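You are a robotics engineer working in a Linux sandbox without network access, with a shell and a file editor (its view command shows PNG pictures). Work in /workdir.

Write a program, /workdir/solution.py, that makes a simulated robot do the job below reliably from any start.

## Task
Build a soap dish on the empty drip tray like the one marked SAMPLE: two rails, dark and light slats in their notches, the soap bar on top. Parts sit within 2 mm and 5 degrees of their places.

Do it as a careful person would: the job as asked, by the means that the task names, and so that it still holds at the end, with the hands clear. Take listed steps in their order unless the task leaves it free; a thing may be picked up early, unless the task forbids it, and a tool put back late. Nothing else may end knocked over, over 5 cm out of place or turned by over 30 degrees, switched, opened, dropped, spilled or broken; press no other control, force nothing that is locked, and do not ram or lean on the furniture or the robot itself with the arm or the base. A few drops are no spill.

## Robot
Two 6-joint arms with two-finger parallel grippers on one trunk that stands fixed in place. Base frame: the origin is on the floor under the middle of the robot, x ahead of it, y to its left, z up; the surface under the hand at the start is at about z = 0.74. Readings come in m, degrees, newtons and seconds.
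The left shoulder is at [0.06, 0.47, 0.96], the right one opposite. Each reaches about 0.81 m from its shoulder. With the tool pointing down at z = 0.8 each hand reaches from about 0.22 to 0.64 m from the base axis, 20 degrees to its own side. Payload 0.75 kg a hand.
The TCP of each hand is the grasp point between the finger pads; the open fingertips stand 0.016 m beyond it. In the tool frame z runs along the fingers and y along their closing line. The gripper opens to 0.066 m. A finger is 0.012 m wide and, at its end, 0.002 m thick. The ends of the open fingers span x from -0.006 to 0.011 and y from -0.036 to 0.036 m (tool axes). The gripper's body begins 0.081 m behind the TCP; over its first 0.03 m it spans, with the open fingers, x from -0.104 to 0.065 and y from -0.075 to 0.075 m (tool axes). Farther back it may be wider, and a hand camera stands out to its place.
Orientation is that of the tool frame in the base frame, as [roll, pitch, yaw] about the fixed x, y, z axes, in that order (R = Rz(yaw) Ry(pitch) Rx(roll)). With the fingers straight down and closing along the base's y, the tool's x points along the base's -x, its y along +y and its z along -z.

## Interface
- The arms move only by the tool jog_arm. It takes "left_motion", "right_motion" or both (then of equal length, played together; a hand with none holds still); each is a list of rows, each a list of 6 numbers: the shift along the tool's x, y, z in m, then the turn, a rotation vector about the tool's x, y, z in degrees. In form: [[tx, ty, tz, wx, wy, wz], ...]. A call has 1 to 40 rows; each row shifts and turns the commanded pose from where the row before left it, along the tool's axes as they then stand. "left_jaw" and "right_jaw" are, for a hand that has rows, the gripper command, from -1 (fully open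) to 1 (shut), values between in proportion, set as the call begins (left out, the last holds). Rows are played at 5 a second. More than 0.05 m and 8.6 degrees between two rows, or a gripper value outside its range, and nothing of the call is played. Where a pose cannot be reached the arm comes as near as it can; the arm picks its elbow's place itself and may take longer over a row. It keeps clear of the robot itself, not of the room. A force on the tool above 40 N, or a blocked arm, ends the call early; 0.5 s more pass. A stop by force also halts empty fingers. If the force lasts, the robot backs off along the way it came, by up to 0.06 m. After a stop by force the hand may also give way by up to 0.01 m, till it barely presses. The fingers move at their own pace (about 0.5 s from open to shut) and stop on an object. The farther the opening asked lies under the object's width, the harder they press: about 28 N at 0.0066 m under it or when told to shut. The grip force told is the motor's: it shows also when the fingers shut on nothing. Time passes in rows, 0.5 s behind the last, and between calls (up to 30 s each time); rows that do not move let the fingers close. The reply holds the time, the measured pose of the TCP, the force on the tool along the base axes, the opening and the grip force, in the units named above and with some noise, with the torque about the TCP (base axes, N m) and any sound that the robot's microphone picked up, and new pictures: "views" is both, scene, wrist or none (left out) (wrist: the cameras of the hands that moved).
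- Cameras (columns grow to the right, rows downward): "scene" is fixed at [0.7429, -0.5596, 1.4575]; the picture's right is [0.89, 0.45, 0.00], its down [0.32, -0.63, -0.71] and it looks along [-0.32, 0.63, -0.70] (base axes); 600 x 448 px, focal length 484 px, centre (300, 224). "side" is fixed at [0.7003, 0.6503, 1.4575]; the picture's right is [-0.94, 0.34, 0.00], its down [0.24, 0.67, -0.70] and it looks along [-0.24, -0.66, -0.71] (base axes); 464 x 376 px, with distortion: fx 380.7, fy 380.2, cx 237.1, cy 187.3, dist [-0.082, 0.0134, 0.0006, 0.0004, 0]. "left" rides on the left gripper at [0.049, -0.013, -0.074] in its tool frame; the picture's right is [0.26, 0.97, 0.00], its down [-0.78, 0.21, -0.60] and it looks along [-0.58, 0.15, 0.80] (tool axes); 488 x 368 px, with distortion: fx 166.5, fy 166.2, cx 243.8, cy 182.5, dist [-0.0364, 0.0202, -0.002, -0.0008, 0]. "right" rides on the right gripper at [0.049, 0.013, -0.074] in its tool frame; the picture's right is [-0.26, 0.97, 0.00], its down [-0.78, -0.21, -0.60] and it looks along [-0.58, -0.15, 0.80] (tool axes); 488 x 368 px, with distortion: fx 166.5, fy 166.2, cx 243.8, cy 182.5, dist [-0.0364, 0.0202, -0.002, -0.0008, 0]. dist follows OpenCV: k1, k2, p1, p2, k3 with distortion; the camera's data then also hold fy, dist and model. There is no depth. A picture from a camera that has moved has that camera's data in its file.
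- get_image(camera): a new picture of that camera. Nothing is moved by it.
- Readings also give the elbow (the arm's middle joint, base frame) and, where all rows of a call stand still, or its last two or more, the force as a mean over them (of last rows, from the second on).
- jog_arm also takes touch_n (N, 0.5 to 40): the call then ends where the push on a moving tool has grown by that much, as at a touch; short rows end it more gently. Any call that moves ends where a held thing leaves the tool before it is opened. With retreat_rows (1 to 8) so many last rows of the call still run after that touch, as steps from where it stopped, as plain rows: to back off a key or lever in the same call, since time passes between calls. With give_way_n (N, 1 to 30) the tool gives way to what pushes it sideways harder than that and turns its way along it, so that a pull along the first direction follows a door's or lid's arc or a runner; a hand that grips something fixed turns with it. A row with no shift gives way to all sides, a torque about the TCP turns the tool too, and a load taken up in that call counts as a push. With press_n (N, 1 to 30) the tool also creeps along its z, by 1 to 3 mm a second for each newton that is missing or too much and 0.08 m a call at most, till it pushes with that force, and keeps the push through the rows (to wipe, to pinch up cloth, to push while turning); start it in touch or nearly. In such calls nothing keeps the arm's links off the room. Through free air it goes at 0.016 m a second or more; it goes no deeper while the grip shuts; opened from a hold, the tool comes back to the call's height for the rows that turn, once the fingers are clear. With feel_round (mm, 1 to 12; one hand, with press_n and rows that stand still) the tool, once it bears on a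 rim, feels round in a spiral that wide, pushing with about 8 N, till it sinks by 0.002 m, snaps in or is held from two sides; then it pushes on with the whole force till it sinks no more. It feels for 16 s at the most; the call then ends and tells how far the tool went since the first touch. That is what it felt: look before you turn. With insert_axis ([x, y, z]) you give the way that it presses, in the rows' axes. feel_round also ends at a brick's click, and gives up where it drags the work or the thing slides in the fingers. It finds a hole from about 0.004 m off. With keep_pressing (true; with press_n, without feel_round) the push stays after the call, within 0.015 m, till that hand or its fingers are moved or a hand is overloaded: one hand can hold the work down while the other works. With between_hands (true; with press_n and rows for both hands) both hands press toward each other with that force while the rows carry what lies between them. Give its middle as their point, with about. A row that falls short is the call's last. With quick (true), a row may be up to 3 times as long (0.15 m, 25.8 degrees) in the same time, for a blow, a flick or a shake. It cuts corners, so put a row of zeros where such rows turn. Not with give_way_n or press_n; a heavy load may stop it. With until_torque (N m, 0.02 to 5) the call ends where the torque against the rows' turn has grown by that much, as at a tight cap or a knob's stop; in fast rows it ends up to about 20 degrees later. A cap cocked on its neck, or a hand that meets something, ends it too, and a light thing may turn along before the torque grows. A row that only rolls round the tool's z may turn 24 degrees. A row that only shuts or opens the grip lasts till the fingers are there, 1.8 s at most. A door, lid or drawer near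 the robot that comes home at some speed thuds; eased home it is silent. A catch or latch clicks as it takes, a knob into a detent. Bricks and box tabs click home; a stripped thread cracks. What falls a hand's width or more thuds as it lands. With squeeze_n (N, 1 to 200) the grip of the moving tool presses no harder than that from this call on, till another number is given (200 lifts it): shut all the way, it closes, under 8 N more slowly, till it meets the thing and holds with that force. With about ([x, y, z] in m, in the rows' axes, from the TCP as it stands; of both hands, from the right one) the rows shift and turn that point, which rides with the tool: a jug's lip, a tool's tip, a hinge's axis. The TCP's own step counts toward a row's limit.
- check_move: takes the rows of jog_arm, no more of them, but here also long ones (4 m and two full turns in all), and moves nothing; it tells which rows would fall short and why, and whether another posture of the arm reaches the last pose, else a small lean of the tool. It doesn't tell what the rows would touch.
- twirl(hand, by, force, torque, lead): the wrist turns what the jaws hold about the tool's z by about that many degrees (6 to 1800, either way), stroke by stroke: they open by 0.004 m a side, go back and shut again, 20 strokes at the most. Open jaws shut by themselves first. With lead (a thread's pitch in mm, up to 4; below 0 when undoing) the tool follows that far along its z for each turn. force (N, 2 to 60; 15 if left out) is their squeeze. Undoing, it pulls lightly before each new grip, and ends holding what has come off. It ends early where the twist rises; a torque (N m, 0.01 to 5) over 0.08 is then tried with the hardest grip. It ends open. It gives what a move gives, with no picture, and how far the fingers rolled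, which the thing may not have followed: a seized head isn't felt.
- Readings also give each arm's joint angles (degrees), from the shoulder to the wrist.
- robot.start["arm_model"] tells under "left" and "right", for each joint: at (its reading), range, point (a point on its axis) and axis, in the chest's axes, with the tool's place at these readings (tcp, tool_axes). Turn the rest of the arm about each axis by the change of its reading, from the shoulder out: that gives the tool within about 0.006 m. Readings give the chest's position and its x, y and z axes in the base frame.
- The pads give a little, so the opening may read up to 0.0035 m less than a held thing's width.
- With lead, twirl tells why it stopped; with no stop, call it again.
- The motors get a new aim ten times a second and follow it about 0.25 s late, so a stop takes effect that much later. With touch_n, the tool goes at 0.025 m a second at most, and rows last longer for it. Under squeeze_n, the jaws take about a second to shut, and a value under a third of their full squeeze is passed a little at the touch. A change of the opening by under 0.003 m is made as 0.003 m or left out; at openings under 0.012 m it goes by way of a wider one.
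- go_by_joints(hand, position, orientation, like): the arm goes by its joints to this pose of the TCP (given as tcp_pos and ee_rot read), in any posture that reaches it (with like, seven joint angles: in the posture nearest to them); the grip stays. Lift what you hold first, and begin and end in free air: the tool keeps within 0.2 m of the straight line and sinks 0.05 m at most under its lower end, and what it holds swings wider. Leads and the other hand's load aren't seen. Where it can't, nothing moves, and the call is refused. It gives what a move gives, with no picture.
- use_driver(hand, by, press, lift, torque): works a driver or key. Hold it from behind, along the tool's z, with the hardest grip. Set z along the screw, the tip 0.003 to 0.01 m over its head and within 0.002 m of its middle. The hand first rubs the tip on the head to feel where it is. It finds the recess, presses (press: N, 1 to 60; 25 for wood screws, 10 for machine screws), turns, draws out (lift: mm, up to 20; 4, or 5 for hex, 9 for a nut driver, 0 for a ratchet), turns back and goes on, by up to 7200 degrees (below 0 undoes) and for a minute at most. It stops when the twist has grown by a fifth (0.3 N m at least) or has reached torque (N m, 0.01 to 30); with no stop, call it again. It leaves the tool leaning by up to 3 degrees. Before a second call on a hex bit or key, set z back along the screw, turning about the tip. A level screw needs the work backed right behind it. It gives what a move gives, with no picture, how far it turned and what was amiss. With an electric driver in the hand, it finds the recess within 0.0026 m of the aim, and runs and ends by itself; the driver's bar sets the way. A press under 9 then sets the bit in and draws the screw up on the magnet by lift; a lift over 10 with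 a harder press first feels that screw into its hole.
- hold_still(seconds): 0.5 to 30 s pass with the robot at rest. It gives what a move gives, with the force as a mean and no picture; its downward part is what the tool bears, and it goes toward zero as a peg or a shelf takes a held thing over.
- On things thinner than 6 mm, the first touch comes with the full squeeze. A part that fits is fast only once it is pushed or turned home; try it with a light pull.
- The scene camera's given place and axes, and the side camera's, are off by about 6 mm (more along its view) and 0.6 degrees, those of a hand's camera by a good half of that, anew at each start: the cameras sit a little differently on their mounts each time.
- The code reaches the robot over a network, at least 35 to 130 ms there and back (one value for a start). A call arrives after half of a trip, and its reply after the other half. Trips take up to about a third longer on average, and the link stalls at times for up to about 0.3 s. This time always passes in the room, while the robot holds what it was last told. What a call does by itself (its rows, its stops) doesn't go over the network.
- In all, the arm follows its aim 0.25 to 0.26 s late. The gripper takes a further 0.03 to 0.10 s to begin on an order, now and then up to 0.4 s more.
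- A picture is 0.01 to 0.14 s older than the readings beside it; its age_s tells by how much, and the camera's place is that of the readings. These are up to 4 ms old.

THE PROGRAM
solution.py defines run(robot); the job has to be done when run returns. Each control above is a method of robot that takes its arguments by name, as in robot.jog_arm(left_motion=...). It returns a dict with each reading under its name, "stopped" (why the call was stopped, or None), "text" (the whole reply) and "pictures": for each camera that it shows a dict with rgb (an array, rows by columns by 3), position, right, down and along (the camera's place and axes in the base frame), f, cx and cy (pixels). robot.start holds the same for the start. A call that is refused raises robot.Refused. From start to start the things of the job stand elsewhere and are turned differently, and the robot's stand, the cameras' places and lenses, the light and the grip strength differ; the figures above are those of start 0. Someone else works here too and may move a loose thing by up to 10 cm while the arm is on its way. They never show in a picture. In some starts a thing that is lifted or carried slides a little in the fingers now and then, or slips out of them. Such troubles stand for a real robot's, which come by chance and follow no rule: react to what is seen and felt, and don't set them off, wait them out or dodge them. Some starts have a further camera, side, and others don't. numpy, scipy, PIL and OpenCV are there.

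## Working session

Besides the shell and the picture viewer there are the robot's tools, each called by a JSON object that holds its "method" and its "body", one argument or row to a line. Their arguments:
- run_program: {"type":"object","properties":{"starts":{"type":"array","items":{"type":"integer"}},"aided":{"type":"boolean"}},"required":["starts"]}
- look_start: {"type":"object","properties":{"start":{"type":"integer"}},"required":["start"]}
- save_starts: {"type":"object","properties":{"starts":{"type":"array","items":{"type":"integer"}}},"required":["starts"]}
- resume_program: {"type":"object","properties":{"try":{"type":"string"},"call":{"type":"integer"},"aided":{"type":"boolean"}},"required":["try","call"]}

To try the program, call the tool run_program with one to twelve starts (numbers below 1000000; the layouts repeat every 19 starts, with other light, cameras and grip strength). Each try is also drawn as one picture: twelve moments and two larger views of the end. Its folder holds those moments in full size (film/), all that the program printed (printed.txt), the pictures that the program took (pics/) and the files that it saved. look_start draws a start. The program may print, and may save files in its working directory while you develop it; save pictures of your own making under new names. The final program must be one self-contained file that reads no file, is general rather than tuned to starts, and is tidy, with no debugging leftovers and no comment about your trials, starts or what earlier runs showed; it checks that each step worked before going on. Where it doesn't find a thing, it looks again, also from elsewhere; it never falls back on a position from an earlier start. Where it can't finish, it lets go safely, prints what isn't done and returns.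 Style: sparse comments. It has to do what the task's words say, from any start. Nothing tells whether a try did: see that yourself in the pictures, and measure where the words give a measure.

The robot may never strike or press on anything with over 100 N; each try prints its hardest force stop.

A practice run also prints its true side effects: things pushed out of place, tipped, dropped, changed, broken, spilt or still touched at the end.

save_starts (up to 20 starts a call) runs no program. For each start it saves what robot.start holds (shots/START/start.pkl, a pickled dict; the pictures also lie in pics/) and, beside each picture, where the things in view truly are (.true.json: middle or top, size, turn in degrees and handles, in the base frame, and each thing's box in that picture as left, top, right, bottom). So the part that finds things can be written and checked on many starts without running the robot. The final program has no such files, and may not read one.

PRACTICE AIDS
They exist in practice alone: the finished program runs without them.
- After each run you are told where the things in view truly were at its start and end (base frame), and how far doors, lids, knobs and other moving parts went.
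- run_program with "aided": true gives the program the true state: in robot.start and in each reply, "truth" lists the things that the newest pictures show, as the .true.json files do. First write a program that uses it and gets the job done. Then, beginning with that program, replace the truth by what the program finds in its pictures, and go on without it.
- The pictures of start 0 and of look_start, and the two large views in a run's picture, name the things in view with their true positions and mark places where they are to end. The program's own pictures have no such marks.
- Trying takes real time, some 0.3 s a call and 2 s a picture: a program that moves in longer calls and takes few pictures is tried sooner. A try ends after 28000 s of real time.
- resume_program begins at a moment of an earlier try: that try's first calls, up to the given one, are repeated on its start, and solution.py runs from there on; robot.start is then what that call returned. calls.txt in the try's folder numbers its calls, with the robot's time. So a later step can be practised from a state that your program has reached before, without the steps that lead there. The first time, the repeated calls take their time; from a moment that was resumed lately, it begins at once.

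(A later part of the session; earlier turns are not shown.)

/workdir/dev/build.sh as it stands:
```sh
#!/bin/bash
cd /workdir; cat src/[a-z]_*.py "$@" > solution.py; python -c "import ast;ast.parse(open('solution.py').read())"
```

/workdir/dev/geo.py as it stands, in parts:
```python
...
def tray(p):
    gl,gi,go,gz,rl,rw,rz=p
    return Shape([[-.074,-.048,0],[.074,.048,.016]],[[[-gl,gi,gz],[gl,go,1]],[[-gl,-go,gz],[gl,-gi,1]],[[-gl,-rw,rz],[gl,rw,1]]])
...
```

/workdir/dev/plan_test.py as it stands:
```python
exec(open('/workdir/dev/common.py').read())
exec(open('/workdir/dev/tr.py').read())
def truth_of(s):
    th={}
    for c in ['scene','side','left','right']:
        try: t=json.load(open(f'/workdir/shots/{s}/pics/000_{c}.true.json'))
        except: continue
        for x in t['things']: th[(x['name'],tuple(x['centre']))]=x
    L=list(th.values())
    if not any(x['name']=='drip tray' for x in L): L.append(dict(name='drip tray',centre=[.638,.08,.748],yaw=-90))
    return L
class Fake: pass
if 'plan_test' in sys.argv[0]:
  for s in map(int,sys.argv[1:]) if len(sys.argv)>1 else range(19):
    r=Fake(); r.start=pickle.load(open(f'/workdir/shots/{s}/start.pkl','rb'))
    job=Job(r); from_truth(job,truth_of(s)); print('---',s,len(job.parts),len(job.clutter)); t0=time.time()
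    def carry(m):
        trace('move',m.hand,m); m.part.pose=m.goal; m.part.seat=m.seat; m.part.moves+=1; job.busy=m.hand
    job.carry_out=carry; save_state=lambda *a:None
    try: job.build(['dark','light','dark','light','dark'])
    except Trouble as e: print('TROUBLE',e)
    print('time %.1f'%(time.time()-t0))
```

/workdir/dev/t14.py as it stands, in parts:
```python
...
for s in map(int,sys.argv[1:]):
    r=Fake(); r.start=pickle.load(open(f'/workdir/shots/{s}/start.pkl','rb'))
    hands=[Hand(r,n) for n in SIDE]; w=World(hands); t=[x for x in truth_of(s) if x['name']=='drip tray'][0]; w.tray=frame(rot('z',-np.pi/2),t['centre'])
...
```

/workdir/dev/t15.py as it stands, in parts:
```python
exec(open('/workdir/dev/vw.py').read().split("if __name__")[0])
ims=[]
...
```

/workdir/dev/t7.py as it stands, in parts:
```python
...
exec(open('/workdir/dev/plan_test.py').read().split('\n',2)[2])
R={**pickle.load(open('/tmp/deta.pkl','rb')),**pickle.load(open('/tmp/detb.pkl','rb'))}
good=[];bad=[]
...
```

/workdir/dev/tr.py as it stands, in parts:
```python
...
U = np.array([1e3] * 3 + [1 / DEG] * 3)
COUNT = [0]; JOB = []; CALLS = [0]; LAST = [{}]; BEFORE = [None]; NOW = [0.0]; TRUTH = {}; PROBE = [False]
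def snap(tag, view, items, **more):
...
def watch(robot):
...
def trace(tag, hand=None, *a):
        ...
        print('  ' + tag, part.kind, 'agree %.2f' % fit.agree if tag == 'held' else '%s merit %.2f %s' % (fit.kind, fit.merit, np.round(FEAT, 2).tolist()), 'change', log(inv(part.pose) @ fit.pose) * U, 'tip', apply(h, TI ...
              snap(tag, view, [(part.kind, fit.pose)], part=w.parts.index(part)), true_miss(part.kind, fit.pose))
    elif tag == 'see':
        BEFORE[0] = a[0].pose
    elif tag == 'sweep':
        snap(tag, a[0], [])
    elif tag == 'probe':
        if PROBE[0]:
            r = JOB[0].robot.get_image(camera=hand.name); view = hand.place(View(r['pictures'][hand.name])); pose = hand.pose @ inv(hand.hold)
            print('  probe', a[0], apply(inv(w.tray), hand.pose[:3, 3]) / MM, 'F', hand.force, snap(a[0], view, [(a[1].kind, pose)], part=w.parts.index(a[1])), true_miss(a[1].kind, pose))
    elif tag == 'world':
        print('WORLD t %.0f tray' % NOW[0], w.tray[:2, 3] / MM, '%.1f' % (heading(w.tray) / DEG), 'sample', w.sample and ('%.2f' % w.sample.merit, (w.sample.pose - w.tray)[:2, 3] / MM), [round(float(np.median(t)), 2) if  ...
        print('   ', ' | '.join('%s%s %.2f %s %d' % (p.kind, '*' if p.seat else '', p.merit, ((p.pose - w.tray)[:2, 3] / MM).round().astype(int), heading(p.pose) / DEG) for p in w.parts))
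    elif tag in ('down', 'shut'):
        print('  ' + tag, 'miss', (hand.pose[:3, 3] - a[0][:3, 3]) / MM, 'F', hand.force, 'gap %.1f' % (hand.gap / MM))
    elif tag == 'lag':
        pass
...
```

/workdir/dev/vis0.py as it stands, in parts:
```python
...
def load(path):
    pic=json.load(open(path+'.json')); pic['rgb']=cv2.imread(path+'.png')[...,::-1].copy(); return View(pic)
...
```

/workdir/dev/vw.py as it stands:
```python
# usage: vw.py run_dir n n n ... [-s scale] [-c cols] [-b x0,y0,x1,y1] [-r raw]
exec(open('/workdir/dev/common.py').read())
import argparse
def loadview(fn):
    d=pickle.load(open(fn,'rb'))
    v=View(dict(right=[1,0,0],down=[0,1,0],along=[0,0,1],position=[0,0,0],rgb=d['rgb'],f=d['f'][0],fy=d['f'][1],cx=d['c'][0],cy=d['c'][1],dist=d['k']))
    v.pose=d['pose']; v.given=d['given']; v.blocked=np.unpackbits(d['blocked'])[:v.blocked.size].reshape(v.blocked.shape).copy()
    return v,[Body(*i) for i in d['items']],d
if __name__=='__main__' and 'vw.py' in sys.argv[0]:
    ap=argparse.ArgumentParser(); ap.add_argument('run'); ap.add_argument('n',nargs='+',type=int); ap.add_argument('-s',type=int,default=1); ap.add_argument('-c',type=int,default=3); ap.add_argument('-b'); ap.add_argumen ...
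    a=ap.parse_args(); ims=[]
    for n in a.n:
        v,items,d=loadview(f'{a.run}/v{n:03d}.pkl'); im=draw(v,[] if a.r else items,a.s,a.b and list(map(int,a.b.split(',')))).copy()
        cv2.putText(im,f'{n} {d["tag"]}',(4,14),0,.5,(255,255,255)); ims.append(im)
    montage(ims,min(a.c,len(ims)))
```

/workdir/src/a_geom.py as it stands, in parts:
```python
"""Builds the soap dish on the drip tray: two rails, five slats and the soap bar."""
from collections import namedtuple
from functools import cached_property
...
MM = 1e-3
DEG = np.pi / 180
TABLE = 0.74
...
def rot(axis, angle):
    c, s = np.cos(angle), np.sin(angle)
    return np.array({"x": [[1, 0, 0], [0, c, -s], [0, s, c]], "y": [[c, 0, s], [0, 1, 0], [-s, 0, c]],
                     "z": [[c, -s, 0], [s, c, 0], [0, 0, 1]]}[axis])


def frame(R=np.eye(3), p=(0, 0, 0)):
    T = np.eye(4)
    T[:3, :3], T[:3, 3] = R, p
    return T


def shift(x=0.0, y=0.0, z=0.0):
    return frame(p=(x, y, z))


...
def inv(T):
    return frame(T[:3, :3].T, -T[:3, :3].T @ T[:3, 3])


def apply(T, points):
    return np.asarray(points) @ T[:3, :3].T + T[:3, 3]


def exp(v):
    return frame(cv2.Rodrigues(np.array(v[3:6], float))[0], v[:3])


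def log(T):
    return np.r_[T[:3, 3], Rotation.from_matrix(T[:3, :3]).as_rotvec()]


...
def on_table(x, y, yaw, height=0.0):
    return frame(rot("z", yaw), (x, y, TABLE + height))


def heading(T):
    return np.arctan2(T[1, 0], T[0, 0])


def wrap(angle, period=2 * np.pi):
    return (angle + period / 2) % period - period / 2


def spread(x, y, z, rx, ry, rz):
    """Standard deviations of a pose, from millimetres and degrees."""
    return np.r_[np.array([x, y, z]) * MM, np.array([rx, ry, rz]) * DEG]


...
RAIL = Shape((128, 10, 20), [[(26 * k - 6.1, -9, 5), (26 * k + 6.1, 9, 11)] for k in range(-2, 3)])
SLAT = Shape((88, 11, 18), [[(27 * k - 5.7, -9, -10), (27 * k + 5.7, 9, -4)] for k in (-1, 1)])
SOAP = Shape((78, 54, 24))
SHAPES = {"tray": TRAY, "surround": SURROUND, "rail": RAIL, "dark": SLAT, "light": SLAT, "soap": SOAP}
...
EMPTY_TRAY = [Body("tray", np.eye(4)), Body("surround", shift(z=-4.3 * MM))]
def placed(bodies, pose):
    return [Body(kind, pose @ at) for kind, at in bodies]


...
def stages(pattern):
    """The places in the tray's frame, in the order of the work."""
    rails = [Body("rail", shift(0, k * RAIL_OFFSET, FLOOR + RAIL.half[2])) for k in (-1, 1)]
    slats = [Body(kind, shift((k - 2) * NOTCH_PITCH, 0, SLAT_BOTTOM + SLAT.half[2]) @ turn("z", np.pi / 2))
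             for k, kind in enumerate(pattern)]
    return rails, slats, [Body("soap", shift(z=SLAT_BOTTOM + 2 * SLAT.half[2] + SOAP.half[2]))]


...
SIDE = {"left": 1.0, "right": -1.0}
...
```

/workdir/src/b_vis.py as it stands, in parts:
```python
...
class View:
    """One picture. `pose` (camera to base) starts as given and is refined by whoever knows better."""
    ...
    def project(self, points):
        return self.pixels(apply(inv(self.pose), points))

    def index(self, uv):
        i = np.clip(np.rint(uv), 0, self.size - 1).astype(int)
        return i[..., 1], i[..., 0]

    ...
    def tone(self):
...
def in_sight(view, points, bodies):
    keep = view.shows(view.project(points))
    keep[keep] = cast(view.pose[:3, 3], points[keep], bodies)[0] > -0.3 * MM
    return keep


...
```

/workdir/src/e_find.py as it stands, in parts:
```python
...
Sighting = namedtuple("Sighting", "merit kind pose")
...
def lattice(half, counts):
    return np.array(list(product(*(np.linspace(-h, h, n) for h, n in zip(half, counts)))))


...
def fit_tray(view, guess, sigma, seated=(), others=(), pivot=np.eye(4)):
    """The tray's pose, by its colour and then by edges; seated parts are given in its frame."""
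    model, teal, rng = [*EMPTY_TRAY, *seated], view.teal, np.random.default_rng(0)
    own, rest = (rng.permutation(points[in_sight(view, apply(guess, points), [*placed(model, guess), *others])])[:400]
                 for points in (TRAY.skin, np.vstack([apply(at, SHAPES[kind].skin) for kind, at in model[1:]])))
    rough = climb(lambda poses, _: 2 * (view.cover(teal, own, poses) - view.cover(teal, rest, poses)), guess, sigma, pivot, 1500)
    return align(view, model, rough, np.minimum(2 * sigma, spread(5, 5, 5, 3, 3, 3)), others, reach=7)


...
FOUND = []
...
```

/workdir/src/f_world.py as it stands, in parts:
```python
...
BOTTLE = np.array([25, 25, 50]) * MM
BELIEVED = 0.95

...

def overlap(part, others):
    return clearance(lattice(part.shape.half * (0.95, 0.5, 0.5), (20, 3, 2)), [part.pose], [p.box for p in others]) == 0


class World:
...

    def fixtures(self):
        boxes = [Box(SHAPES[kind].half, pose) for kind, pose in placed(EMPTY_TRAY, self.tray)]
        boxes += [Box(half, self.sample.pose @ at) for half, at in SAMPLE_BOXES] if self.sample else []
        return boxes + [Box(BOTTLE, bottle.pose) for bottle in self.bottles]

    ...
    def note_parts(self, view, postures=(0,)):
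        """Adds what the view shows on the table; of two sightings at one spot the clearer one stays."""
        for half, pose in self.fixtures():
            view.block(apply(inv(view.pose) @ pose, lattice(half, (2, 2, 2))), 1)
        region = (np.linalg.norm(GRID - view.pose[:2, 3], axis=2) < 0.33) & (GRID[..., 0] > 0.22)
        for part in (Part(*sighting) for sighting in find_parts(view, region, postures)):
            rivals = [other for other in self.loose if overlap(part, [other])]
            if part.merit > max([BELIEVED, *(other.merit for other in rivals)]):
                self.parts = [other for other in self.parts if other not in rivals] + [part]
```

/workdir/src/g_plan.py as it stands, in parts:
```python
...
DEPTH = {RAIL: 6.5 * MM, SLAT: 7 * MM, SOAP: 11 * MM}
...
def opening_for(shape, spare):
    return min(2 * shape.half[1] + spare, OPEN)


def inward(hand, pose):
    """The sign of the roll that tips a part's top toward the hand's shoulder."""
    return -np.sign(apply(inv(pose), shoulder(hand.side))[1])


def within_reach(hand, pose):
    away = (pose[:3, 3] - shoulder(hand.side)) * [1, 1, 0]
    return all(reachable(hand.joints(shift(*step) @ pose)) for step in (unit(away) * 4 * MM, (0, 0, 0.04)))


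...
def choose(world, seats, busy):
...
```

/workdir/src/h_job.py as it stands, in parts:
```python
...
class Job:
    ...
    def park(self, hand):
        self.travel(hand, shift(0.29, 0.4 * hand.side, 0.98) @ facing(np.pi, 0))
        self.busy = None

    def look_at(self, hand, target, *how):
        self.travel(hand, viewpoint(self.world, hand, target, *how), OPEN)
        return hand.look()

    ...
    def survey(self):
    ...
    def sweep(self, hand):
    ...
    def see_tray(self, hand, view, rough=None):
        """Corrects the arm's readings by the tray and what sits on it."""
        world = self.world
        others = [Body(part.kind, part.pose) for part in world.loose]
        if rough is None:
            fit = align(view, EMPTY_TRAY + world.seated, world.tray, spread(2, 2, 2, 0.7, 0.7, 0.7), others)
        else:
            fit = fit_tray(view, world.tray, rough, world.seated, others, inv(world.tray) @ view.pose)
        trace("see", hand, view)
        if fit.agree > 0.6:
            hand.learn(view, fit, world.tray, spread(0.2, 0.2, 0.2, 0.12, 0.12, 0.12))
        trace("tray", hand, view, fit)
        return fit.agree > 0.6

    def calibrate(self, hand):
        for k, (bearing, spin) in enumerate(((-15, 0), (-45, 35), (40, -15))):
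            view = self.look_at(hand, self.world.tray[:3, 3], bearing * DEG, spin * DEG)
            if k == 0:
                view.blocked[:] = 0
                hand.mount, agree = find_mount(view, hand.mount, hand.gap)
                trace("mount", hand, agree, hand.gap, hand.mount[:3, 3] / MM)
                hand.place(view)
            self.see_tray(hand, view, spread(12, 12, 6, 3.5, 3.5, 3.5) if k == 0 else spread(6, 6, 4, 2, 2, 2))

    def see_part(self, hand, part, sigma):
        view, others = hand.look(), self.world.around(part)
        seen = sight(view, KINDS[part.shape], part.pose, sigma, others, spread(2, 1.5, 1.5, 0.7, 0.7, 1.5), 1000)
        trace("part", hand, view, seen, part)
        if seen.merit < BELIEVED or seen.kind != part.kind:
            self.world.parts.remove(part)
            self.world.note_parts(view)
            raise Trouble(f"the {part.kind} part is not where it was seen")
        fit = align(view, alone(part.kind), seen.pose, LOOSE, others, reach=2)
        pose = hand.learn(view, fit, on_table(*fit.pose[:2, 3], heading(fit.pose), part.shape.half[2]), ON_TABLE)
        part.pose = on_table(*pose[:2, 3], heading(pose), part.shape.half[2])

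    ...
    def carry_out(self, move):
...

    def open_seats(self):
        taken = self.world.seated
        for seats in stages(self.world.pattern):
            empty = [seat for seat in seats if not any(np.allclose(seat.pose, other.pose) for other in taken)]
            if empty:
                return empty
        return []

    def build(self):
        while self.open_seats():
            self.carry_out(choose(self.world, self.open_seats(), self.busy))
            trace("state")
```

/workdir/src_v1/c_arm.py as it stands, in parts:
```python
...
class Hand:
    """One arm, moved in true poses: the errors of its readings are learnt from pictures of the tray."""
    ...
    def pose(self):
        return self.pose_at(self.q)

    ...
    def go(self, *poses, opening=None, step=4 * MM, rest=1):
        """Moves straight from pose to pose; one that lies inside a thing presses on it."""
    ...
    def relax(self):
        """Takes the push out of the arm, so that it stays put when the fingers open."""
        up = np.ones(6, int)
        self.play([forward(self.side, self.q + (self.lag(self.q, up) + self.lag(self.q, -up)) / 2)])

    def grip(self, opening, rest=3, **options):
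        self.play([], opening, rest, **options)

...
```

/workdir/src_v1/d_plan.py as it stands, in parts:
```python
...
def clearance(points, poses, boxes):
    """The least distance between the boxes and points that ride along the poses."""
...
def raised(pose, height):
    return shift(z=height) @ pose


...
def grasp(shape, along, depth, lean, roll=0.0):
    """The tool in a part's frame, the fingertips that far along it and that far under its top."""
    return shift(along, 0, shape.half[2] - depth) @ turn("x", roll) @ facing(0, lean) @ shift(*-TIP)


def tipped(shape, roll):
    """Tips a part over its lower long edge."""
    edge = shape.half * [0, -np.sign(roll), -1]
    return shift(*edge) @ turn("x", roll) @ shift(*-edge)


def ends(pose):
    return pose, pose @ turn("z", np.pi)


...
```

View /workdir/dev/z.png

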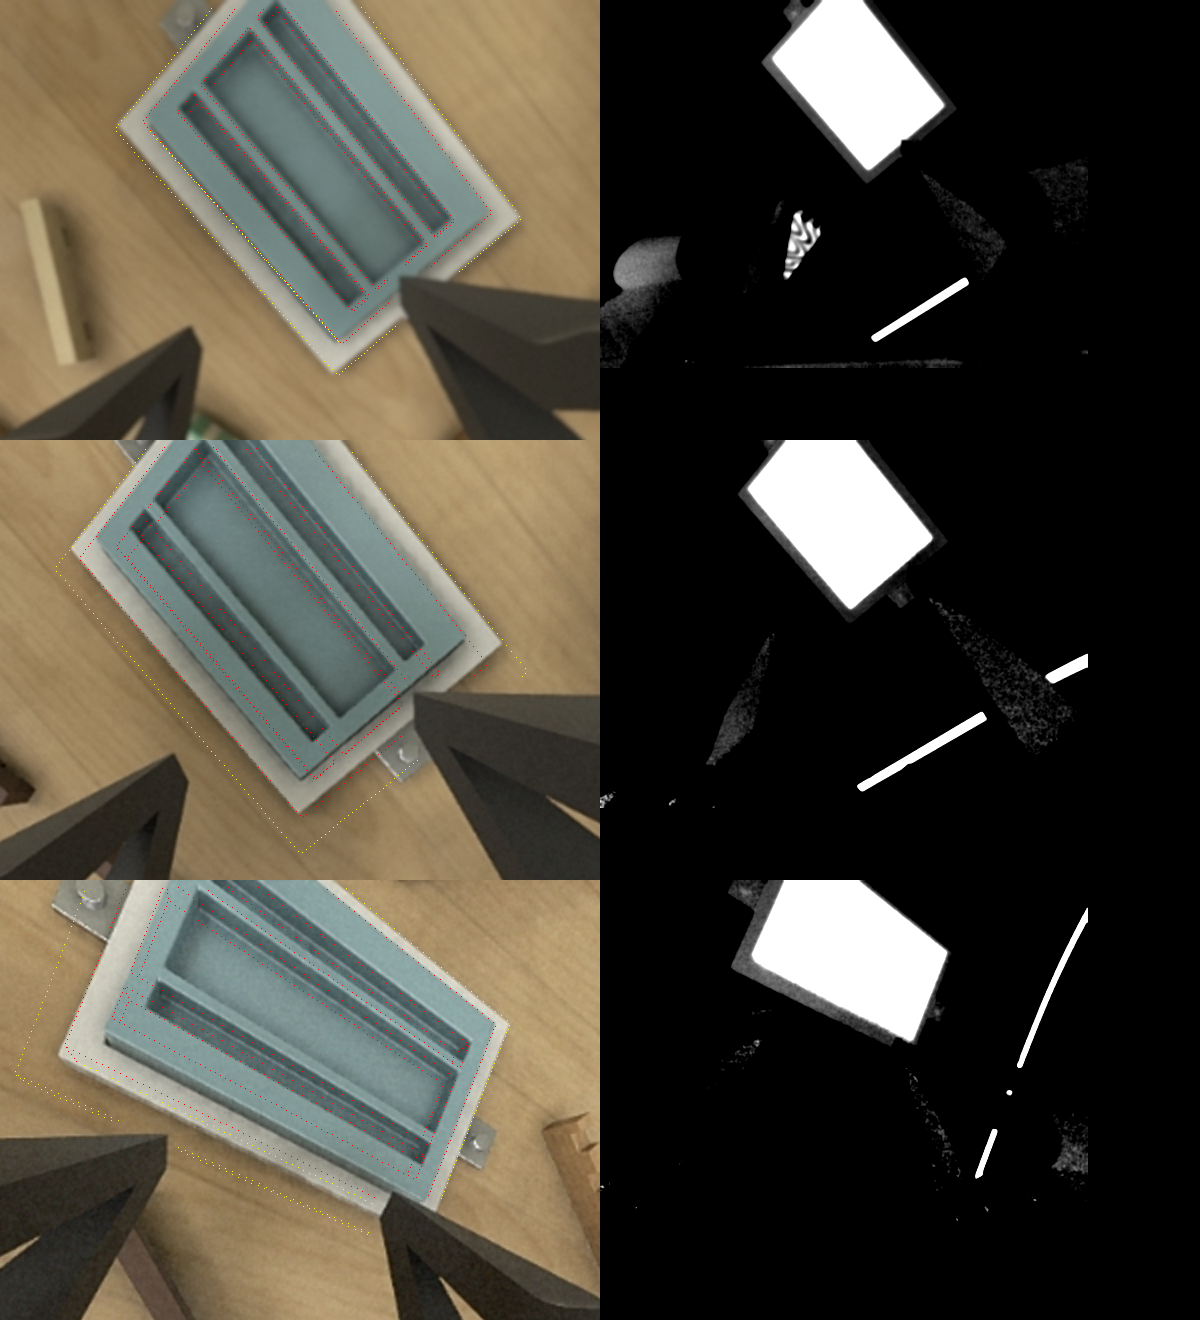

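```bash
cd /workdir && cat > dev/t16.py <<'EOF'
exec(open('/workdir/dev/vw.py').read().split("if __name__")[0])
S=[]
def stats(v,T):
    x=-v.tone@[0,1,.5]; out=[]
    for kind,P in placed(EMPTY_TRAY,T):
        sh=SHAPES[kind]; pts=apply(P,sh.skin[(sh.outward[:,2]>.5)&((kind=='tray')|((abs(sh.skin[:,0])<.084)&(abs(sh.skin[:,1])<.058)))]); pts=pts[in_sight(v,pts,placed(EMPTY_TRAY,T))]
        out+=list(np.percentile(x[v.index(v.project(pts))],[10,50,90]))
    return out
for fn in sorted(glob.glob('runs/01[78]_start*/v00[38].pkl')):
    v,items,d=loadview(fn)
    if d['tag']=='tray': S.append(stats(v,d['tray']))
print(np.percentile(S,[0,10,50,90,100],axis=0)); S=[]
R={**pickle.load(open('/tmp/deta.pkl','rb')),**pickle.load(open('/tmp/detb.pkl','rb'))}
for (s,c),r in R.items():
    S.append(stats(View(pickle.load(open(f'shots/{s}/start.pkl','rb'))['pictures'][c]),r[0][0]))
print(np.percentile(S,[0,10,50,90,100],axis=0)); S=np.array(S); print(np.percentile(S[:,4]/S[:,1],[0,50,100]))
EOF
python dev/t16.py
```

```text
[[ 0.34  0.56  0.58 -0.    0.32  0.36]
 [ 0.53  0.56  0.59  0.31  0.33  0.36]
 [ 0.54  0.57  0.6   0.32  0.34  0.39]
 [ 0.55  0.57  0.6   0.33  0.35  0.45]
 [ 0.56  0.58  0.61  0.33  0.35  0.56]]
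[[0.37 0.39 0.44 0.23 0.31 0.34]
 [0.46 0.52 0.55 0.3  0.32 0.35]
 [0.49 0.56 0.58 0.31 0.34 0.38]
 [0.53 0.58 0.61 0.32 0.35 0.43]
 [0.55 0.6  0.62 0.33 0.36 0.45]]
[0.57 0.6  0.82]
```

```bash
cd /workdir && sed -i 's/model, teal, rng = \[\*EMPTY_TRAY, \*seated\], view.teal,/model, teal, rng = [*EMPTY_TRAY, *seated], view.teal ** 3,/' src/e_find.py && cat > dev/t17.py <<'EOF'
exec(open('/workdir/dev/vw.py').read().split("if __name__")[0])
cv2.setNumThreads(1); rng=np.random.default_rng(1); A=[]; t0=time.time()
for fn in sorted(glob.glob('runs/01[78]_start*/v0*.pkl')):
    v,items,d=loadview(fn)
    if d['tag']!='tray': continue
    P=v.pose; res=[]
    for k in range(3):
        v.pose=d['before'] if k==0 else shift(*rng.normal(size=3)*[.01,.01,.002])@P@exp(rng.normal(size=6)*spread(4,4,4,2.5,2.5,2.5))
        v.__dict__.pop('tone',0); v.__dict__.pop('teal',0)
        f=fit_tray(v,d['tray'],spread(12,12,6,3.5,3.5,3.5),pivot=inv(d['tray'])@v.pose); res.append((f.agree,inv(v.pose)@f.pose))
    best=max(res,key=lambda r:r[0]); dev=[np.linalg.norm(log(inv(best[1])@r[1])[:3])/MM for r in res]; A+=[(r[0],x) for r,x in zip(res,dev)]
    if max(dev)>1 or best[0]<.8: print(fn,np.array([r[0] for r in res]),np.array(dev))
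A=np.array(A); print(np.percentile(A,[0,5,50,95,100],axis=0).T,(time.time()-t0)/len(A))
EOF
python dev/t17.py
```

```text
runs/017_start1/v009.pkl [0.8  0.79 0.78] [0.   0.02 0.02]
runs/018_start10/v002.pkl [0.9  0.89 0.89] [0.   3.67 3.66]
runs/018_start3/v001.pkl [0.96 0.96 0.96] [1.45 0.   1.41]
runs/018_start3/v002.pkl [0.83 0.83 0.83] [0.   1.35 0.09]
runs/018_start4/v001.pkl [0.9  0.88 0.88] [0.   0.09 1.47]
runs/018_start5/v001.pkl [0.97 0.95 0.96] [0.   0.17 1.13]
runs/018_start5/v009.pkl [0.86 0.91 0.85] [1.5  0.   1.58]
runs/018_start6/v008.pkl [0.76 0.77 0.76] [0.04 0.   0.02]
runs/018_start8/v001.pkl [0.92 0.92 0.94] [1.04 1.02 0.  ]
runs/018_start9/v002.pkl [0.9  0.86 0.9 ] [0.   2.48 0.02]
[[0.76 0.81 0.9  0.96 0.97]
 [0.   0.   0.02 1.11 3.67]] 0.5749769826089183
```

```bash
cd /workdir && cat > dev/t18.py <<'EOF'
exec(open('/workdir/dev/vw.py').read().split("if __name__")[0])
exec(open('/workdir/dev/plan_test.py').read().split('\n',2)[2].split('class Fake')[0])
cv2.setNumThreads(1); OUT=[]
kn=lambda n:'rail' if 'rail' in n else 'soap' if 'soap bar' in n else n.split()[0] if 'slat' in n else None
for run in sorted(glob.glob('runs/01[789]_start*'))[int(sys.argv[1])::2]:
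    s=int(run.split('start')[1]); th=truth_of(s); tt=[x for x in th if x['name']=='drip tray'][0]
    for fn in sorted(glob.glob(run+'/v0*.pkl')):
        v,items,d=loadview(fn)
        if d['tag']!='sweep': continue
        w=World([]); w.tray=d['tray']; w.sample=Sighting(*d['sample']); w.bottles=[Sighting(*b) for b in d['bottles']]
        FOUND.clear(); w.note_parts(v)
        M=min(ends(frame(rot('z',-np.pi/2),tt['centre'])),key=lambda e:abs(wrap(heading(e)-heading(w.tray))))@inv(w.tray)
        parts=[(kn(x['name']),np.array(x['centre'][:2]),x['yaw']*DEG) for x in th+(d['truth'] or []) if kn(x['name'])]
        for m,k,T,*ft in FOUND:
            T2=M@T; e=[apply(inv(on_table(*q[1],q[2])),T2[:3,3])[:2]/MM for q in parts]; i=int(np.argmin([np.linalg.norm(x) for x in e]))
            OUT.append(dict(fn=fn,m=m,k=k,T=T,ft=ft,true=parts[i][0],e=e[i],yaw=wrap(heading(T2)-parts[i][2],np.pi)/DEG,id=(s,tuple(parts[i][1])),dist=np.linalg.norm(T[:3,3]-v.pose[:3,3])))
pickle.dump(OUT,open(f'/tmp/sw{sys.argv[1]}.pkl','wb'))
EOF
cat > dev/t19.py <<'EOF'
import pickle,numpy as np,collections
np.set_printoptions(precision=2,suppress=True,linewidth=170)
O=pickle.load(open('/tmp/sw0.pkl','rb'))+pickle.load(open('/tmp/sw1.pkl','rb'))
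ok=lambda o:o['k']==o['true'] and abs(o['e'][0])<12 and abs(o['e'][1])<9 and abs(o['yaw'])<6
best={}
for o in O:
    if ok(o) and o['m']>best.get(o['id'],{'m':0})['m']: best[o['id']]=o
for k in ('rail','dark','light','soap'):
    B=[o for o in best.values() if o['k']==k]; print(k,len(B),np.percentile([[o['m'],*o['ft']] for o in B],[0,10,50,100],axis=0).T.tolist().__repr__()[:0],*np.percentile([[o['m'],*o['ft']] for o in B],[0,10,50,100],axis=0).T)
for o in sorted(best.values(),key=lambda o:o['m'])[:6]: print('LOW',o['fn'],o['k'],'%.2f'%o['m'],np.array(o['ft']),o['e'],'%.2f'%o['dist'])
for o in sorted([o for o in O if not ok(o)],key=lambda o:-o['m'])[:14]: print('BAD',o['fn'],o['k'],'%.2f'%o['m'],np.array(o['ft']),o['true'],o['e'],'%.0f'%o['yaw'],'best %.2f'%best.get(o['id'],{'m':0})['m'])
EOF
(python dev/t18.py 0 & python dev/t18.py 1; wait); python dev/t19.py
```

```text
rail 19  [1.04 1.15 1.39 1.54] [0.71 0.77 0.92 0.98] [0.33 0.36 0.69 0.89] [0.12 0.19 0.33 0.82]
dark 33  [1.5  1.53 1.63 1.7 ] [0.9  0.96 0.99 1.  ] [0.76 0.8  0.92 1.  ] [0.3  0.55 0.78 1.31]
light 22  [1.23 1.27 1.41 1.57] [0.85 0.89 0.96 1.  ] [0.43 0.58 0.65 0.83] [0.2  0.3  0.67 1.74]
soap 12  [1.16 1.25 1.54 1.64] [0.64 0.68 0.93 0.99] [0.74 0.78 0.87 0.95] [0.41 0.42 0.5  0.56]
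LOW runs/018_start10/v013.pkl rail 1.04 [0.77 0.39 0.63] [ 4.13 -2.17] 0.27
LOW runs/017_start1/v012.pkl rail 1.08 [0.76 0.45 0.47] [-2.78 -0.49] 0.29
LOW runs/018_start5/v004.pkl soap 1.16 [0.64 0.74 0.47] [ 3.57 -4.15] 0.25
LOW runs/018_start4/v013.pkl rail 1.17 [0.92 0.36 0.51] [1.8  0.55] 0.31
LOW runs/018_start8/v011.pkl rail 1.17 [0.92 0.35 0.31] [-0.5   0.31] 0.20
LOW runs/018_start6/v012.pkl rail 1.18 [0.95 0.33 0.33] [-0.12 -1.17] 0.23
BAD runs/018_start5/v006.pkl dark 1.38 [0.71 0.95 0.72] dark [  7.48 -11.98] -1 best 1.61
BAD runs/018_start5/v006.pkl dark 1.34 [0.71 0.91 1.03] dark [ -6.85 -12.93] -2 best 1.50
BAD runs/018_start5/v007.pkl light 1.17 [0.81 0.51 1.45] light [-20.32  -1.49] -5 best 1.51
BAD runs/018_start5/v005.pkl rail 1.14 [0.58 0.87 1.76] light [43.76 -2.62] 1 best 1.46
BAD runs/018_start8/v005.pkl dark 1.13 [0.66 0.84 2.11] dark [-1.34 -8.66] -12 best 1.68
BAD runs/018_start7/v013.pkl dark 1.13 [0.57 0.8  0.27] dark [-14.48  -1.76] 3 best 1.68
BAD runs/018_start4/v012.pkl rail 1.11 [0.8  0.45 0.45] rail [27.77 -1.49] -0 best 1.52
BAD runs/018_start5/v014.pkl light 1.11 [0.56 0.79 0.56] light [-0.99  6.39] -7 best 1.46
BAD runs/018_start5/v013.pkl rail 1.09 [0.56 0.76 0.45] rail [-0.69  6.26] 6 best 1.53
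BAD runs/018_start10/v004.pkl dark 1.07 [0.74 0.67 2.24] light [-0.07 14.54] -1 best 1.40
BAD runs/018_start5/v011.pkl rail 1.03 [0.6  0.61 0.69] rail [21.45 -0.23] -1 best 1.29
BAD runs/018_start5/v006.pkl rail 1.02 [0.62 0.85 2.46] dark [ 12.06 -13.28] -2 best 1.50
BAD runs/018_start7/v005.pkl dark 1.02 [0.68 0.69 2.23] dark [-2.2 10.6] -1 best 1.54
BAD runs/018_start10/v006.pkl rail 1.01 [0.44 0.87 1.69] light [-16.97  10.13] -2 best 1.47
```

```bash
cd /workdir && python - <<'EOF'
s=open('src/f_world.py').read()
s=s.replace('''def overlap(part, others):
    return clearance(lattice(part.shape.half * (0.95, 0.5, 0.5), (20, 3, 2)), [part.pose], [p.box for p in others]) == 0
''','''def overlap(a, b):
    return clearance(lattice(a.shape.half * (0.7, 0.5, 0.5), (20, 3, 2)), [a.pose], [b.box]) < 8 * MM
''').replace('overlap(part, [other])','overlap(part, other)').replace('BELIEVED = 0.95','BELIEVED = 0.9')
s=s.replace('''    def fixtures(self):''','''    def open_seats(self):
        """The empty places of the first stage that has any."""
        for seats in stages(self.pattern):
            empty = [seat for seat in seats if not any(np.allclose(seat.pose, other.pose) for other in self.seated)]
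            if empty:
                return empty
        return []

    def missing(self):
        return Counter(seat.kind for seats in stages(self.pattern) for seat in seats) - Counter(p.kind for p in self.parts)

    def forget(self, part):
        self.parts = [other for other in self.parts if other is not part]

    def fixtures(self):''')
open('src/f_world.py','w').write(s)
s=open('src/a_geom.py').read()
s=s.replace('from collections import namedtuple','from collections import Counter, namedtuple')
open('src/a_geom.py','w').write(s)
s=open('src/h_job.py').read()
s=s.replace('''        for k, (bearing, spin) in enumerate(((-15, 0), (-45, 35), (40, -15))):
            view = self.look_at(hand, self.world.tray[:3, 3], bearing * DEG, spin * DEG)
            if k == 0:
''','''        good = 0
        for bearing, spin in ((-15, 0), (-45, 35), (40, -15), (-25, 30), (20, 20), (0, -20)):
            try:
                view = self.look_at(hand, self.world.tray[:3, 3], bearing * DEG, spin * DEG, 0.13)
            except Trouble:
                continue
            if not good:
''').replace('''            self.see_tray(hand, view, spread(12, 12, 6, 3.5, 3.5, 3.5) if k == 0 else spread(6, 6, 4, 2, 2, 2))
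''','''            good += self.see_tray(hand, view, spread(6, 6, 4, 2, 2, 2) if good else spread(12, 12, 6, 3.5, 3.5, 3.5))
            if good == 3:
                break
''').replace('fit.agree > 0.6:\n            hand.learn','fit.agree > 0.65:\n            hand.learn').replace('return fit.agree > 0.6\n\n    def cal','return fit.agree > 0.65\n\n    def cal')
s=s.replace('''            self.world.parts.remove(part)
            self.world.note_parts(view)
''','')
s=s[:s.index('    def open_seats')]+'''    def recover(self, move):
        hand, part = move.hand, move.part
        hand.relax()
        hand.grip(opening_for(part.shape, 16 * MM))
        hand.hold = None
        hand.go(raised(hand.pose, 30 * MM), step=10 * MM)
        self.world.forget(part)
        view = self.look_at(hand, np.r_[part.pose[:2, 3], TABLE], 0, 0, 0.17, 40 * DEG)
        trace("sweep", hand, view)
        self.world.note_parts(view)

    def build(self):
        troubles = 0
        while self.world.open_seats() and troubles < 4:
            for hand in self.hands:
                if self.world.missing():
                    self.sweep(hand)
            move = choose(self.world, self.world.open_seats(), self.busy)
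            try:
                self.carry_out(move)
            except Trouble as trouble:
                print(trouble)
                troubles += 1
                self.recover(move)
            trace("state")
'''
open('src/h_job.py','w').write(s)
s=open('dev/tr.py').read()
s=s.replace('''COUNT = [0];''','''import builtins
LOG = open('log.txt', 'a') if 'robot_link' in sys.argv[0] or 'solution' in sys.argv[0] or not sys.argv[0].startswith('dev/') else sys.stdout
def print(*a, **k):
    builtins.print(*a, file=LOG, flush=True)
COUNT = [0];''')
open('dev/tr.py','w').write(s)
EOF
cat > dev/x4.py <<'EOF'


def run(robot):
    robot = watch(robot); PROBE[0] = True
    job = Job(robot); JOB.append(job)
    try:
        job.survey()
        trace('state')
        job.build()
    except Trouble as e:
        print('GAVE UP', e)
    job.busy and job.park(job.busy)
    builtins.print('seated', len(job.world.seated), 't', NOW[0])
EOF
dev/build.sh dev/tr.py dev/x4.py
```

```text
(no output)
```

{"method": "run_program", "body": {
  "starts": [1,2,3,4],
  "aided": true
}}

```text
start 1: the program ran to its end; ended at 197 s after 57 calls; force stops 0; side effects: none; picture: runs/019_start1/film.png
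truly, at the start (base frame, m): notched rail middle [0.319, 0.049, 0.75], turned 111.0 degrees; notched rail middle [0.595, -0.181, 0.75], turned -172.0 degrees; dark slat middle [0.351, 0.218, 0.749], turned -147.0 degrees; light slat middle [0.443, 0.03, 0.749], turned -122.0 degrees; dark slat middle [0.588, 0.162, 0.749], turned -107.0 degrees; light slat middle [0.459, 0.203, 0.749], turned 128.0 degrees; dark slat middle [0.368, -0.198, 0.749], turned -75.0 degrees; spearmint soap bar middle [0.416, -0.097, 0.752], turned 15.0 degrees; rosemary scent bottle middle [0.448, -0.355, 0.788], turned -87.0 degrees; spearmint scent bottle middle [0.538, -0.335, 0.788], turned -86.0 degrees; drip tray middle [0.588, -0.02, 0.748], turned -90.0 degrees; eucalyptus scent bottle middle [0.633, -0.365, 0.788], turned -96.0 degrees
truly, at the end (base frame, m): notched rail middle [0.319, 0.049, 0.75], turned 111.0 degrees; notched rail middle [0.595, -0.181, 0.75], turned -172.0 degrees; dark slat middle [0.351, 0.218, 0.749], turned -147.0 degrees; light slat middle [0.443, 0.03, 0.749], turned -122.0 degrees; dark slat middle [0.588, 0.162, 0.749], turned -107.0 degrees; light slat middle [0.459, 0.203, 0.749], turned 128.0 degrees; dark slat middle [0.368, -0.198, 0.749], turned -75.0 degrees; spearmint soap bar middle [0.416, -0.097, 0.752], turned 15.0 degrees; rosemary scent bottle middle [0.448, -0.355, 0.788], turned -87.0 degrees; spearmint scent bottle middle [0.538, -0.335, 0.788], turned -86.0 degrees; eucalyptus scent bottle middle [0.633, -0.365, 0.788], turned -96.0 degrees
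seated 0 t 196.9

start 2: the program ran to its end; ended at 154 s after 45 calls; force stops 0; side effects: none; picture: runs/019_start2/film.png
truly, at the start (base frame, m): notched rail middle [0.323, -0.141, 0.75], turned -171.0 degrees; notched rail middle [0.412, -0.275, 0.75], turned 36.0 degrees; dark slat middle [0.379, 0.148, 0.749], turned -60.0 degrees; light slat middle [0.732, 0.199, 0.749], turned -61.0 degrees; dark slat middle [0.349, 0.036, 0.749], turned -80.0 degrees; light slat middle [0.651, 0.166, 0.749], turned -115.0 degrees; dark slat middle [0.404, 0.25, 0.749], turned -25.0 degrees; spearmint soap bar middle [0.475, 0.142, 0.752], turned -13.0 degrees; rosemary scent bottle middle [0.448, -0.355, 0.788], turned -87.0 degrees; drip tray middle [0.588, -0.02, 0.748], turned -90.0 degrees; spearmint scent bottle middle [0.538, -0.335, 0.788], turned -86.0 degrees; eucalyptus scent bottle middle [0.633, -0.365, 0.788], turned -96.0 degrees
truly, at the end (base frame, m): notched rail middle [0.323, -0.141, 0.75], turned -171.0 degrees; notched rail middle [0.412, -0.275, 0.75], turned 36.0 degrees; dark slat middle [0.379, 0.148, 0.749], turned -60.0 degrees; light slat middle [0.732, 0.199, 0.749], turned -61.0 degrees; dark slat middle [0.349, 0.036, 0.749], turned -80.0 degrees; light slat middle [0.651, 0.166, 0.749], turned -115.0 degrees; dark slat middle [0.404, 0.25, 0.749], turned -25.0 degrees; spearmint soap bar middle [0.475, 0.142, 0.752], turned -13.0 degrees; rosemary scent bottle middle [0.448, -0.355, 0.788], turned -87.0 degrees; spearmint scent bottle middle [0.538, -0.335, 0.788], turned -86.0 degrees; eucalyptus scent bottle middle [0.633, -0.365, 0.788], turned -96.0 degrees
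seated 0 t 153.8

start 3: the program ran to its end; ended at 159 s after 61 calls; force stops 0; side effects: none; picture: runs/019_start3/film.png
truly, at the start (base frame, m): notched rail middle [0.456, -0.133, 0.75], turned -57.0 degrees; notched rail middle [0.369, -0.101, 0.75], turned -96.0 degrees; dark slat middle [0.329, 0.183, 0.749], turned 93.0 degrees; light slat middle [0.694, 0.216, 0.749], turned -126.0 degrees; dark slat middle [0.431, 0.083, 0.749], turned -111.0 degrees; light slat middle [0.579, -0.199, 0.749], turned -52.0 degrees; dark slat middle [0.304, 0.009, 0.749], turned -39.0 degrees; spearmint soap bar middle [0.555, 0.251, 0.752], turned 152.0 degrees; drip tray middle [0.588, 0.03, 0.748], turned -90.0 degrees; rosemary scent bottle middle [0.448, -0.305, 0.788], turned -87.0 degrees; spearmint scent bottle middle [0.538, -0.285, 0.788], turned -86.0 degrees
truly, at the end (base frame, m): notched rail middle [0.568, 0.035, 0.766], turned 88.0 degrees; notched rail middle [0.369, -0.101, 0.75], turned -96.0 degrees; dark slat middle [0.329, 0.183, 0.749], turned 93.0 degrees; light slat middle [0.694, 0.216, 0.749], turned -126.0 degrees; dark slat middle [0.431, 0.083, 0.749], turned -111.0 degrees; light slat middle [0.579, -0.199, 0.749], turned -52.0 degrees; dark slat middle [0.304, 0.009, 0.749], turned -39.0 degrees; spearmint soap bar middle [0.555, 0.251, 0.752], turned 152.0 degrees; rosemary scent bottle middle [0.448, -0.305, 0.788], turned -87.0 degrees; spearmint scent bottle middle [0.538, -0.285, 0.788], turned -86.0 degrees; eucalyptus scent bottle middle [0.633, -0.315, 0.788], turned -96.0 degrees
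seated 0 t 159.0

start 4: the program ran to its end; ended at 123 s after 37 calls; force stops 0; side effects: none; picture: runs/019_start4/film.png
truly, at the start (base frame, m): notched rail middle [0.534, -0.178, 0.75], turned 17.0 degrees; notched rail middle [0.49, -0.002, 0.75], turned 92.0 degrees; dark slat middle [0.355, 0.06, 0.749], turned -10.0 degrees; light slat middle [0.428, 0.159, 0.749], turned -88.0 degrees; dark slat middle [0.351, 0.228, 0.749], turned 45.0 degrees; light slat middle [0.517, 0.216, 0.749], turned 20.0 degrees; dark slat middle [0.314, -0.117, 0.749], turned 66.0 degrees; spearmint soap bar middle [0.516, 0.136, 0.752], turned 143.0 degrees; rosemary scent bottle middle [0.448, -0.355, 0.788], turned -87.0 degrees; spearmint scent bottle middle [0.538, -0.335, 0.788], turned -86.0 degrees; drip tray middle [0.588, -0.02, 0.748], turned -90.0 degrees; eucalyptus scent bottle middle [0.633, -0.365, 0.788], turned -96.0 degrees
truly, at the end (base frame, m): notched rail middle [0.534, -0.178, 0.75], turned 17.0 degrees; notched rail middle [0.49, -0.002, 0.75], turned 92.0 degrees; dark slat middle [0.355, 0.06, 0.749], turned -10.0 degrees; light slat middle [0.428, 0.159, 0.749], turned -88.0 degrees; dark slat middle [0.351, 0.228, 0.749], turned 45.0 degrees; light slat middle [0.517, 0.216, 0.749], turned 20.0 degrees; dark slat middle [0.314, -0.117, 0.749], turned 66.0 degrees; spearmint soap bar middle [0.516, 0.136, 0.752], turned 143.0 degrees; rosemary scent bottle middle [0.448, -0.355, 0.788], turned -87.0 degrees; spearmint scent bottle middle [0.538, -0.335, 0.788], turned -86.0 degrees; eucalyptus scent bottle middle [0.633, -0.365, 0.788], turned -96.0 degrees
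seated 0 t 123.3
```

```bash
cd /workdir; for s in 1 2 3 4; do echo "== $s"; sed -n '/^MOVE/,$p' runs/019_start$s/log.txt | cut -c1-230; done
```

```text
== 1
MOVE call 48 t 175 rail [   9.7 -160.1] right cost 0.0 along -54 lean 38 pickroll 0 SEAT [-27.   -0.2] yaw 90 roll -10.0
  part rail rail merit 1.05 [0.74, 0.44, 0.46] change [-1.4 -0.2 -0.6 -0.1 -0.2  0.1] tip [-54.2   1.8  46.3] lean 37.5 v023 TRUE [   7. -161.    2.] -172.0 tilt 0 d [-0.   0.5 -0.6] -0.0
  part rail rail merit 0.85 [0.64, 0.31, 0.63] change [-0.5  0.   0.3 -0.1  0.1 -0. ] tip [-54.4   1.7  19.3] lean 38.0 v024 TRUE [   7. -161.    2.] -172.0 tilt 0 d [-0.6  0.5  0.3] 0.0
the rail part is not where it was seen
GAVE UP the right hand has no place to look from
== 2
MOVE call 39 t 137 rail [ -0.2 382.8] left cost 0.0 along -54 lean 38 pickroll 0 SEAT [-27.  -0.] yaw -90 roll 10.0
  part rail rail merit -1.03 [0.13, 0.05, 7.47] change [12.6  7.1 -0.6 -0.3 -0.4 -0.5] tip [-68.2 -10.1  45.4] lean 36.8 v019 TRUE [-265. -121.    2.] -171.0 tilt 0 d [269.7 517.5  -0.7] 32.8
the rail part is not where it was seen
GAVE UP the left hand has no place to look from
== 3
MOVE call 30 t 102 rail [-130.8 -160.6] right cost 0.0 along -54 lean 38 pickroll 0 SEAT [-27.   0.] yaw 90 roll -10.0
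  part rail rail merit 1.17 [0.88, 0.42, 0.22] change [ 0.7 -3.1  1.3  0.6  0.4  0.3] tip [-54.9   5.3  42. ] lean 38.0 v015 TRUE [-132. -163.    2.] -57.0 tilt 0 d [-0.8  0.   1.3] -0.0
  part rail rail merit 0.95 [0.74, 0.3, 0.26] change [-1.2 -0.1  2.2  0.6  0.6  0.3] tip [-55.5   1.6  15.1] lean 38.3 v016 TRUE [-132. -163.    2.] -57.0 tilt 0 d [-1.5  0.8  2.1] 0.2
  down miss [-0.8 -0.6  0.2] F [2.3 4.9 2.2] gap 25.9
  shut miss [-1.2 -1.9 -0.5] F [-5.4 -8.1  4.1] gap 9.1
  held rail agree 0.93 change [ 0.8 -1.6  0.   0.  -0.5  0.3] tip [-53.8  -0.1   3.4] lean 37.4 v017 TRUE [-134. -165.   30.] -57.0 tilt 0 d [-1.  -0.3  0. ] 0.3
  tray right agree 0.80 inn [ 1.2  2.  -1.5  0.1  0.1  0.2] err [ 0.3  0.   0.1 -2.8  0.   0.5] [-5.6 15.3  0.7] 0.27 v018
  held rail agree 0.90 change [-1.4 -2.   1.1 -0.4 -0.2 -0.2] tip [-53.7  -0.2   3.3] lean 37.3 v019 TRUE [-22.  -2.  54.] 88.0 tilt 13 d [-0.6 -0.7  0.9] 0.2
  tray right agree 0.88 inn [ 0.7 -0.4 -0.3 -0.7 -0.1 -0. ] err [ 0.3  0.   0.1 -2.8  0.2  0.6] [-5.1 14.9  0.9] 0.28 v020
  held rail agree 0.76 change [-0.4 -0.1  0.2 -0.  -0.  -0.2] tip [-53.7  -0.1   3.2] lean 37.3 v021 TRUE [-26.   0.  34.] 88.0 tilt 12 d [ 0.6 -0.3  1.2] 0.4
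  step [-0.6  2.2 16.2] F [-15.9 -11.5   3.9]
  step [2.4 4.8 6.1] F [-15.3 -10.8   8.4]
  probe pressed [-63.6  26.7  31.7] F [-15.3 -10.8   8.4] v022 TRUE [-24.   2.  18.] 89.0 tilt 10 d [ 1.5 -0.3 -7. ] -0.6
  probe relaxed [-62.3  24.9  34.9] F [-13.2  -7.9   0.6] v023 TRUE [-22.   4.  21.] 89.0 tilt 10 d [ 1.3 -1.  -6.7] -0.6
  probe opened [-61.9  24.7  36.1] F [-12.7  -8.6   0.9] v024 TRUE [-20.   4.  18.] 88.0 tilt 0 d [-0.5 -0.6 -2.3] 0.5
  tray right agree 0.72 inn [ 0.2  0.6  0.   0.2 -0.3 -0. ] err [ 0.3  0.   0.1 -3.   0.   0.6] [-5.  14.9  1.1] 0.3 v025
  held rail agree 0.16 change [-0.2 -0.1 -0.3  0.1  0.   0.2] tip [-73.5  -9.7  71.1] lean 36.2 v026 TRUE [-20.   4.  18.] 88.0 tilt 0 d [-6.9 -4.2 -8.3] 2.2
not seated
GAVE UP the right hand has no place to look from
== 4
MOVE call 30 t 101 rail [-98.1  21.9] right cost 0.0 along -54 lean 38 pickroll 0 SEAT [-27.  -0.] yaw 90 roll -10.0
  part rail rail merit 0.88 [0.77, 0.15, 0.33] change [-2.8  0.5  2.3 -0.1  0.4 -0.3] tip [-52.6  -1.2  40.5] lean 38.1 v015 TRUE [-98.  18.   2.] 92.0 tilt 0 d [-0.4  1.2  2.3] 0.4
the rail part is not where it was seen
GAVE UP the right hand has no place to look from
```

```bash
cd /workdir && cat > dev/t20.py <<'EOF'
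exec(open('/workdir/dev/common.py').read())
class Fake: pass
r=Fake(); r.start=pickle.load(open('/workdir/shots/0/start.pkl','rb')); hands=[Hand(r,n) for n in SIDE]
for tx,ty in [(.588,-.07),(.588,-.02),(.588,.03),(.588,.08),(.638,.08)]:
    tray=frame(rot('z',-np.pi/2),(tx,ty,.748)); R,S,P=stages('ddddd'); print('tray',tx,ty)
    for seat,shape,alongs in [(s,RAIL,(0,-13,-26,-39,-54)) for s in R]+[(s,SLAT,(0,-7,-14)) for s in S[::2]]+[(P[0],SOAP,(0,-12,-24))]:
        out=[]
        for al in alongs:
            o=[]
            for lean in (42,38):
                best=99
                for h in hands:
                    hold=grasp(shape,al*MM,DEPTH[shape],lean*DEG)
                    for roll,goal in product(np.arange(0.1,40,1.)*DEG,ends(tray@seat.pose)):
                        if within_reach(h,goal@tipped(shape,roll*inward(h,goal))@hold): best=min(best,int(roll/DEG)); break
                o.append(best)
            out.append('%d:%s'%(al,o))
        print('  ',seat.kind,((tray@seat.pose)[:2,3]/MM).round(),*out)
EOF
python dev/t20.py
```

```text
tray 0.588 -0.07
   rail [561. -70.] 0:[0, 0] -13:[0, 0] -26:[0, 0] -39:[0, 0] -54:[0, 0]
   rail [615. -70.] 0:[11, 11] -13:[9, 9] -26:[7, 7] -39:[5, 5] -54:[3, 3]
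   d [588. -18.] 0:[3, 5] -7:[1, 3] -14:[0, 1]
   d [588. -70.] 0:[0, 0] -7:[0, 0] -14:[0, 0]
   d [ 588. -122.] 0:[0, 0] -7:[0, 0] -14:[0, 0]
   soap [588. -70.] 0:[0, 0] -12:[0, 0] -24:[0, 0]
tray 0.588 -0.02
   rail [561. -20.] 0:[2, 3] -13:[0, 0] -26:[0, 0] -39:[0, 0] -54:[0, 0]
   rail [615. -20.] 0:[22, 21] -13:[18, 18] -26:[16, 16] -39:[13, 13] -54:[10, 10]
   d [588.  32.] 0:[0, 1] -7:[0, 0] -14:[0, 0]
   d [588. -20.] 0:[3, 5] -7:[1, 3] -14:[0, 1]
   d [588. -72.] 0:[0, 0] -7:[0, 0] -14:[0, 0]
   soap [588. -20.] 0:[8, 9] -12:[5, 6] -24:[3, 4]
tray 0.588 0.03
   rail [561.  30.] 0:[0, 1] -13:[0, 0] -26:[0, 0] -39:[0, 0] -54:[0, 0]
   rail [615.  30.] 0:[19, 19] -13:[16, 16] -26:[14, 14] -39:[11, 11] -54:[9, 9]
   d [588.  82.] 0:[0, 0] -7:[0, 0] -14:[0, 0]
   d [588.  30.] 0:[0, 1] -7:[0, 0] -14:[0, 0]
   d [588. -22.] 0:[2, 4] -7:[0, 2] -14:[0, 0]
   soap [588.  30.] 0:[6, 7] -12:[3, 5] -24:[1, 2]
tray 0.588 0.08
   rail [561.  80.] 0:[0, 0] -13:[0, 0] -26:[0, 0] -39:[0, 0] -54:[0, 0]
   rail [615.  80.] 0:[9, 9] -13:[7, 7] -26:[5, 6] -39:[4, 4] -54:[2, 2]
   d [588. 132.] 0:[0, 0] -7:[0, 0] -14:[0, 0]
   d [588.  80.] 0:[0, 0] -7:[0, 0] -14:[0, 0]
   d [588.  28.] 0:[0, 2] -7:[0, 0] -14:[0, 0]
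   soap [588.  80.] 0:[0, 0] -12:[0, 0] -24:[0, 0]
tray 0.638 0.08
   rail [611.  80.] 0:[8, 8] -13:[6, 6] -26:[4, 4] -39:[2, 3] -54:[1, 1]
   rail [665.  80.] 0:[30, 28] -13:[27, 26] -26:[24, 23] -39:[22, 21] -54:[20, 19]
   d [638. 132.] 0:[0, 0] -7:[0, 0] -14:[0, 0]
   d [638.  80.] 0:[0, 1] -7:[0, 0] -14:[0, 0]
   d [638.  28.] 0:[17, 20] -7:[14, 17] -14:[12, 14]
   soap [638.  80.] 0:[14, 14] -12:[12, 12] -24:[10, 11]
```

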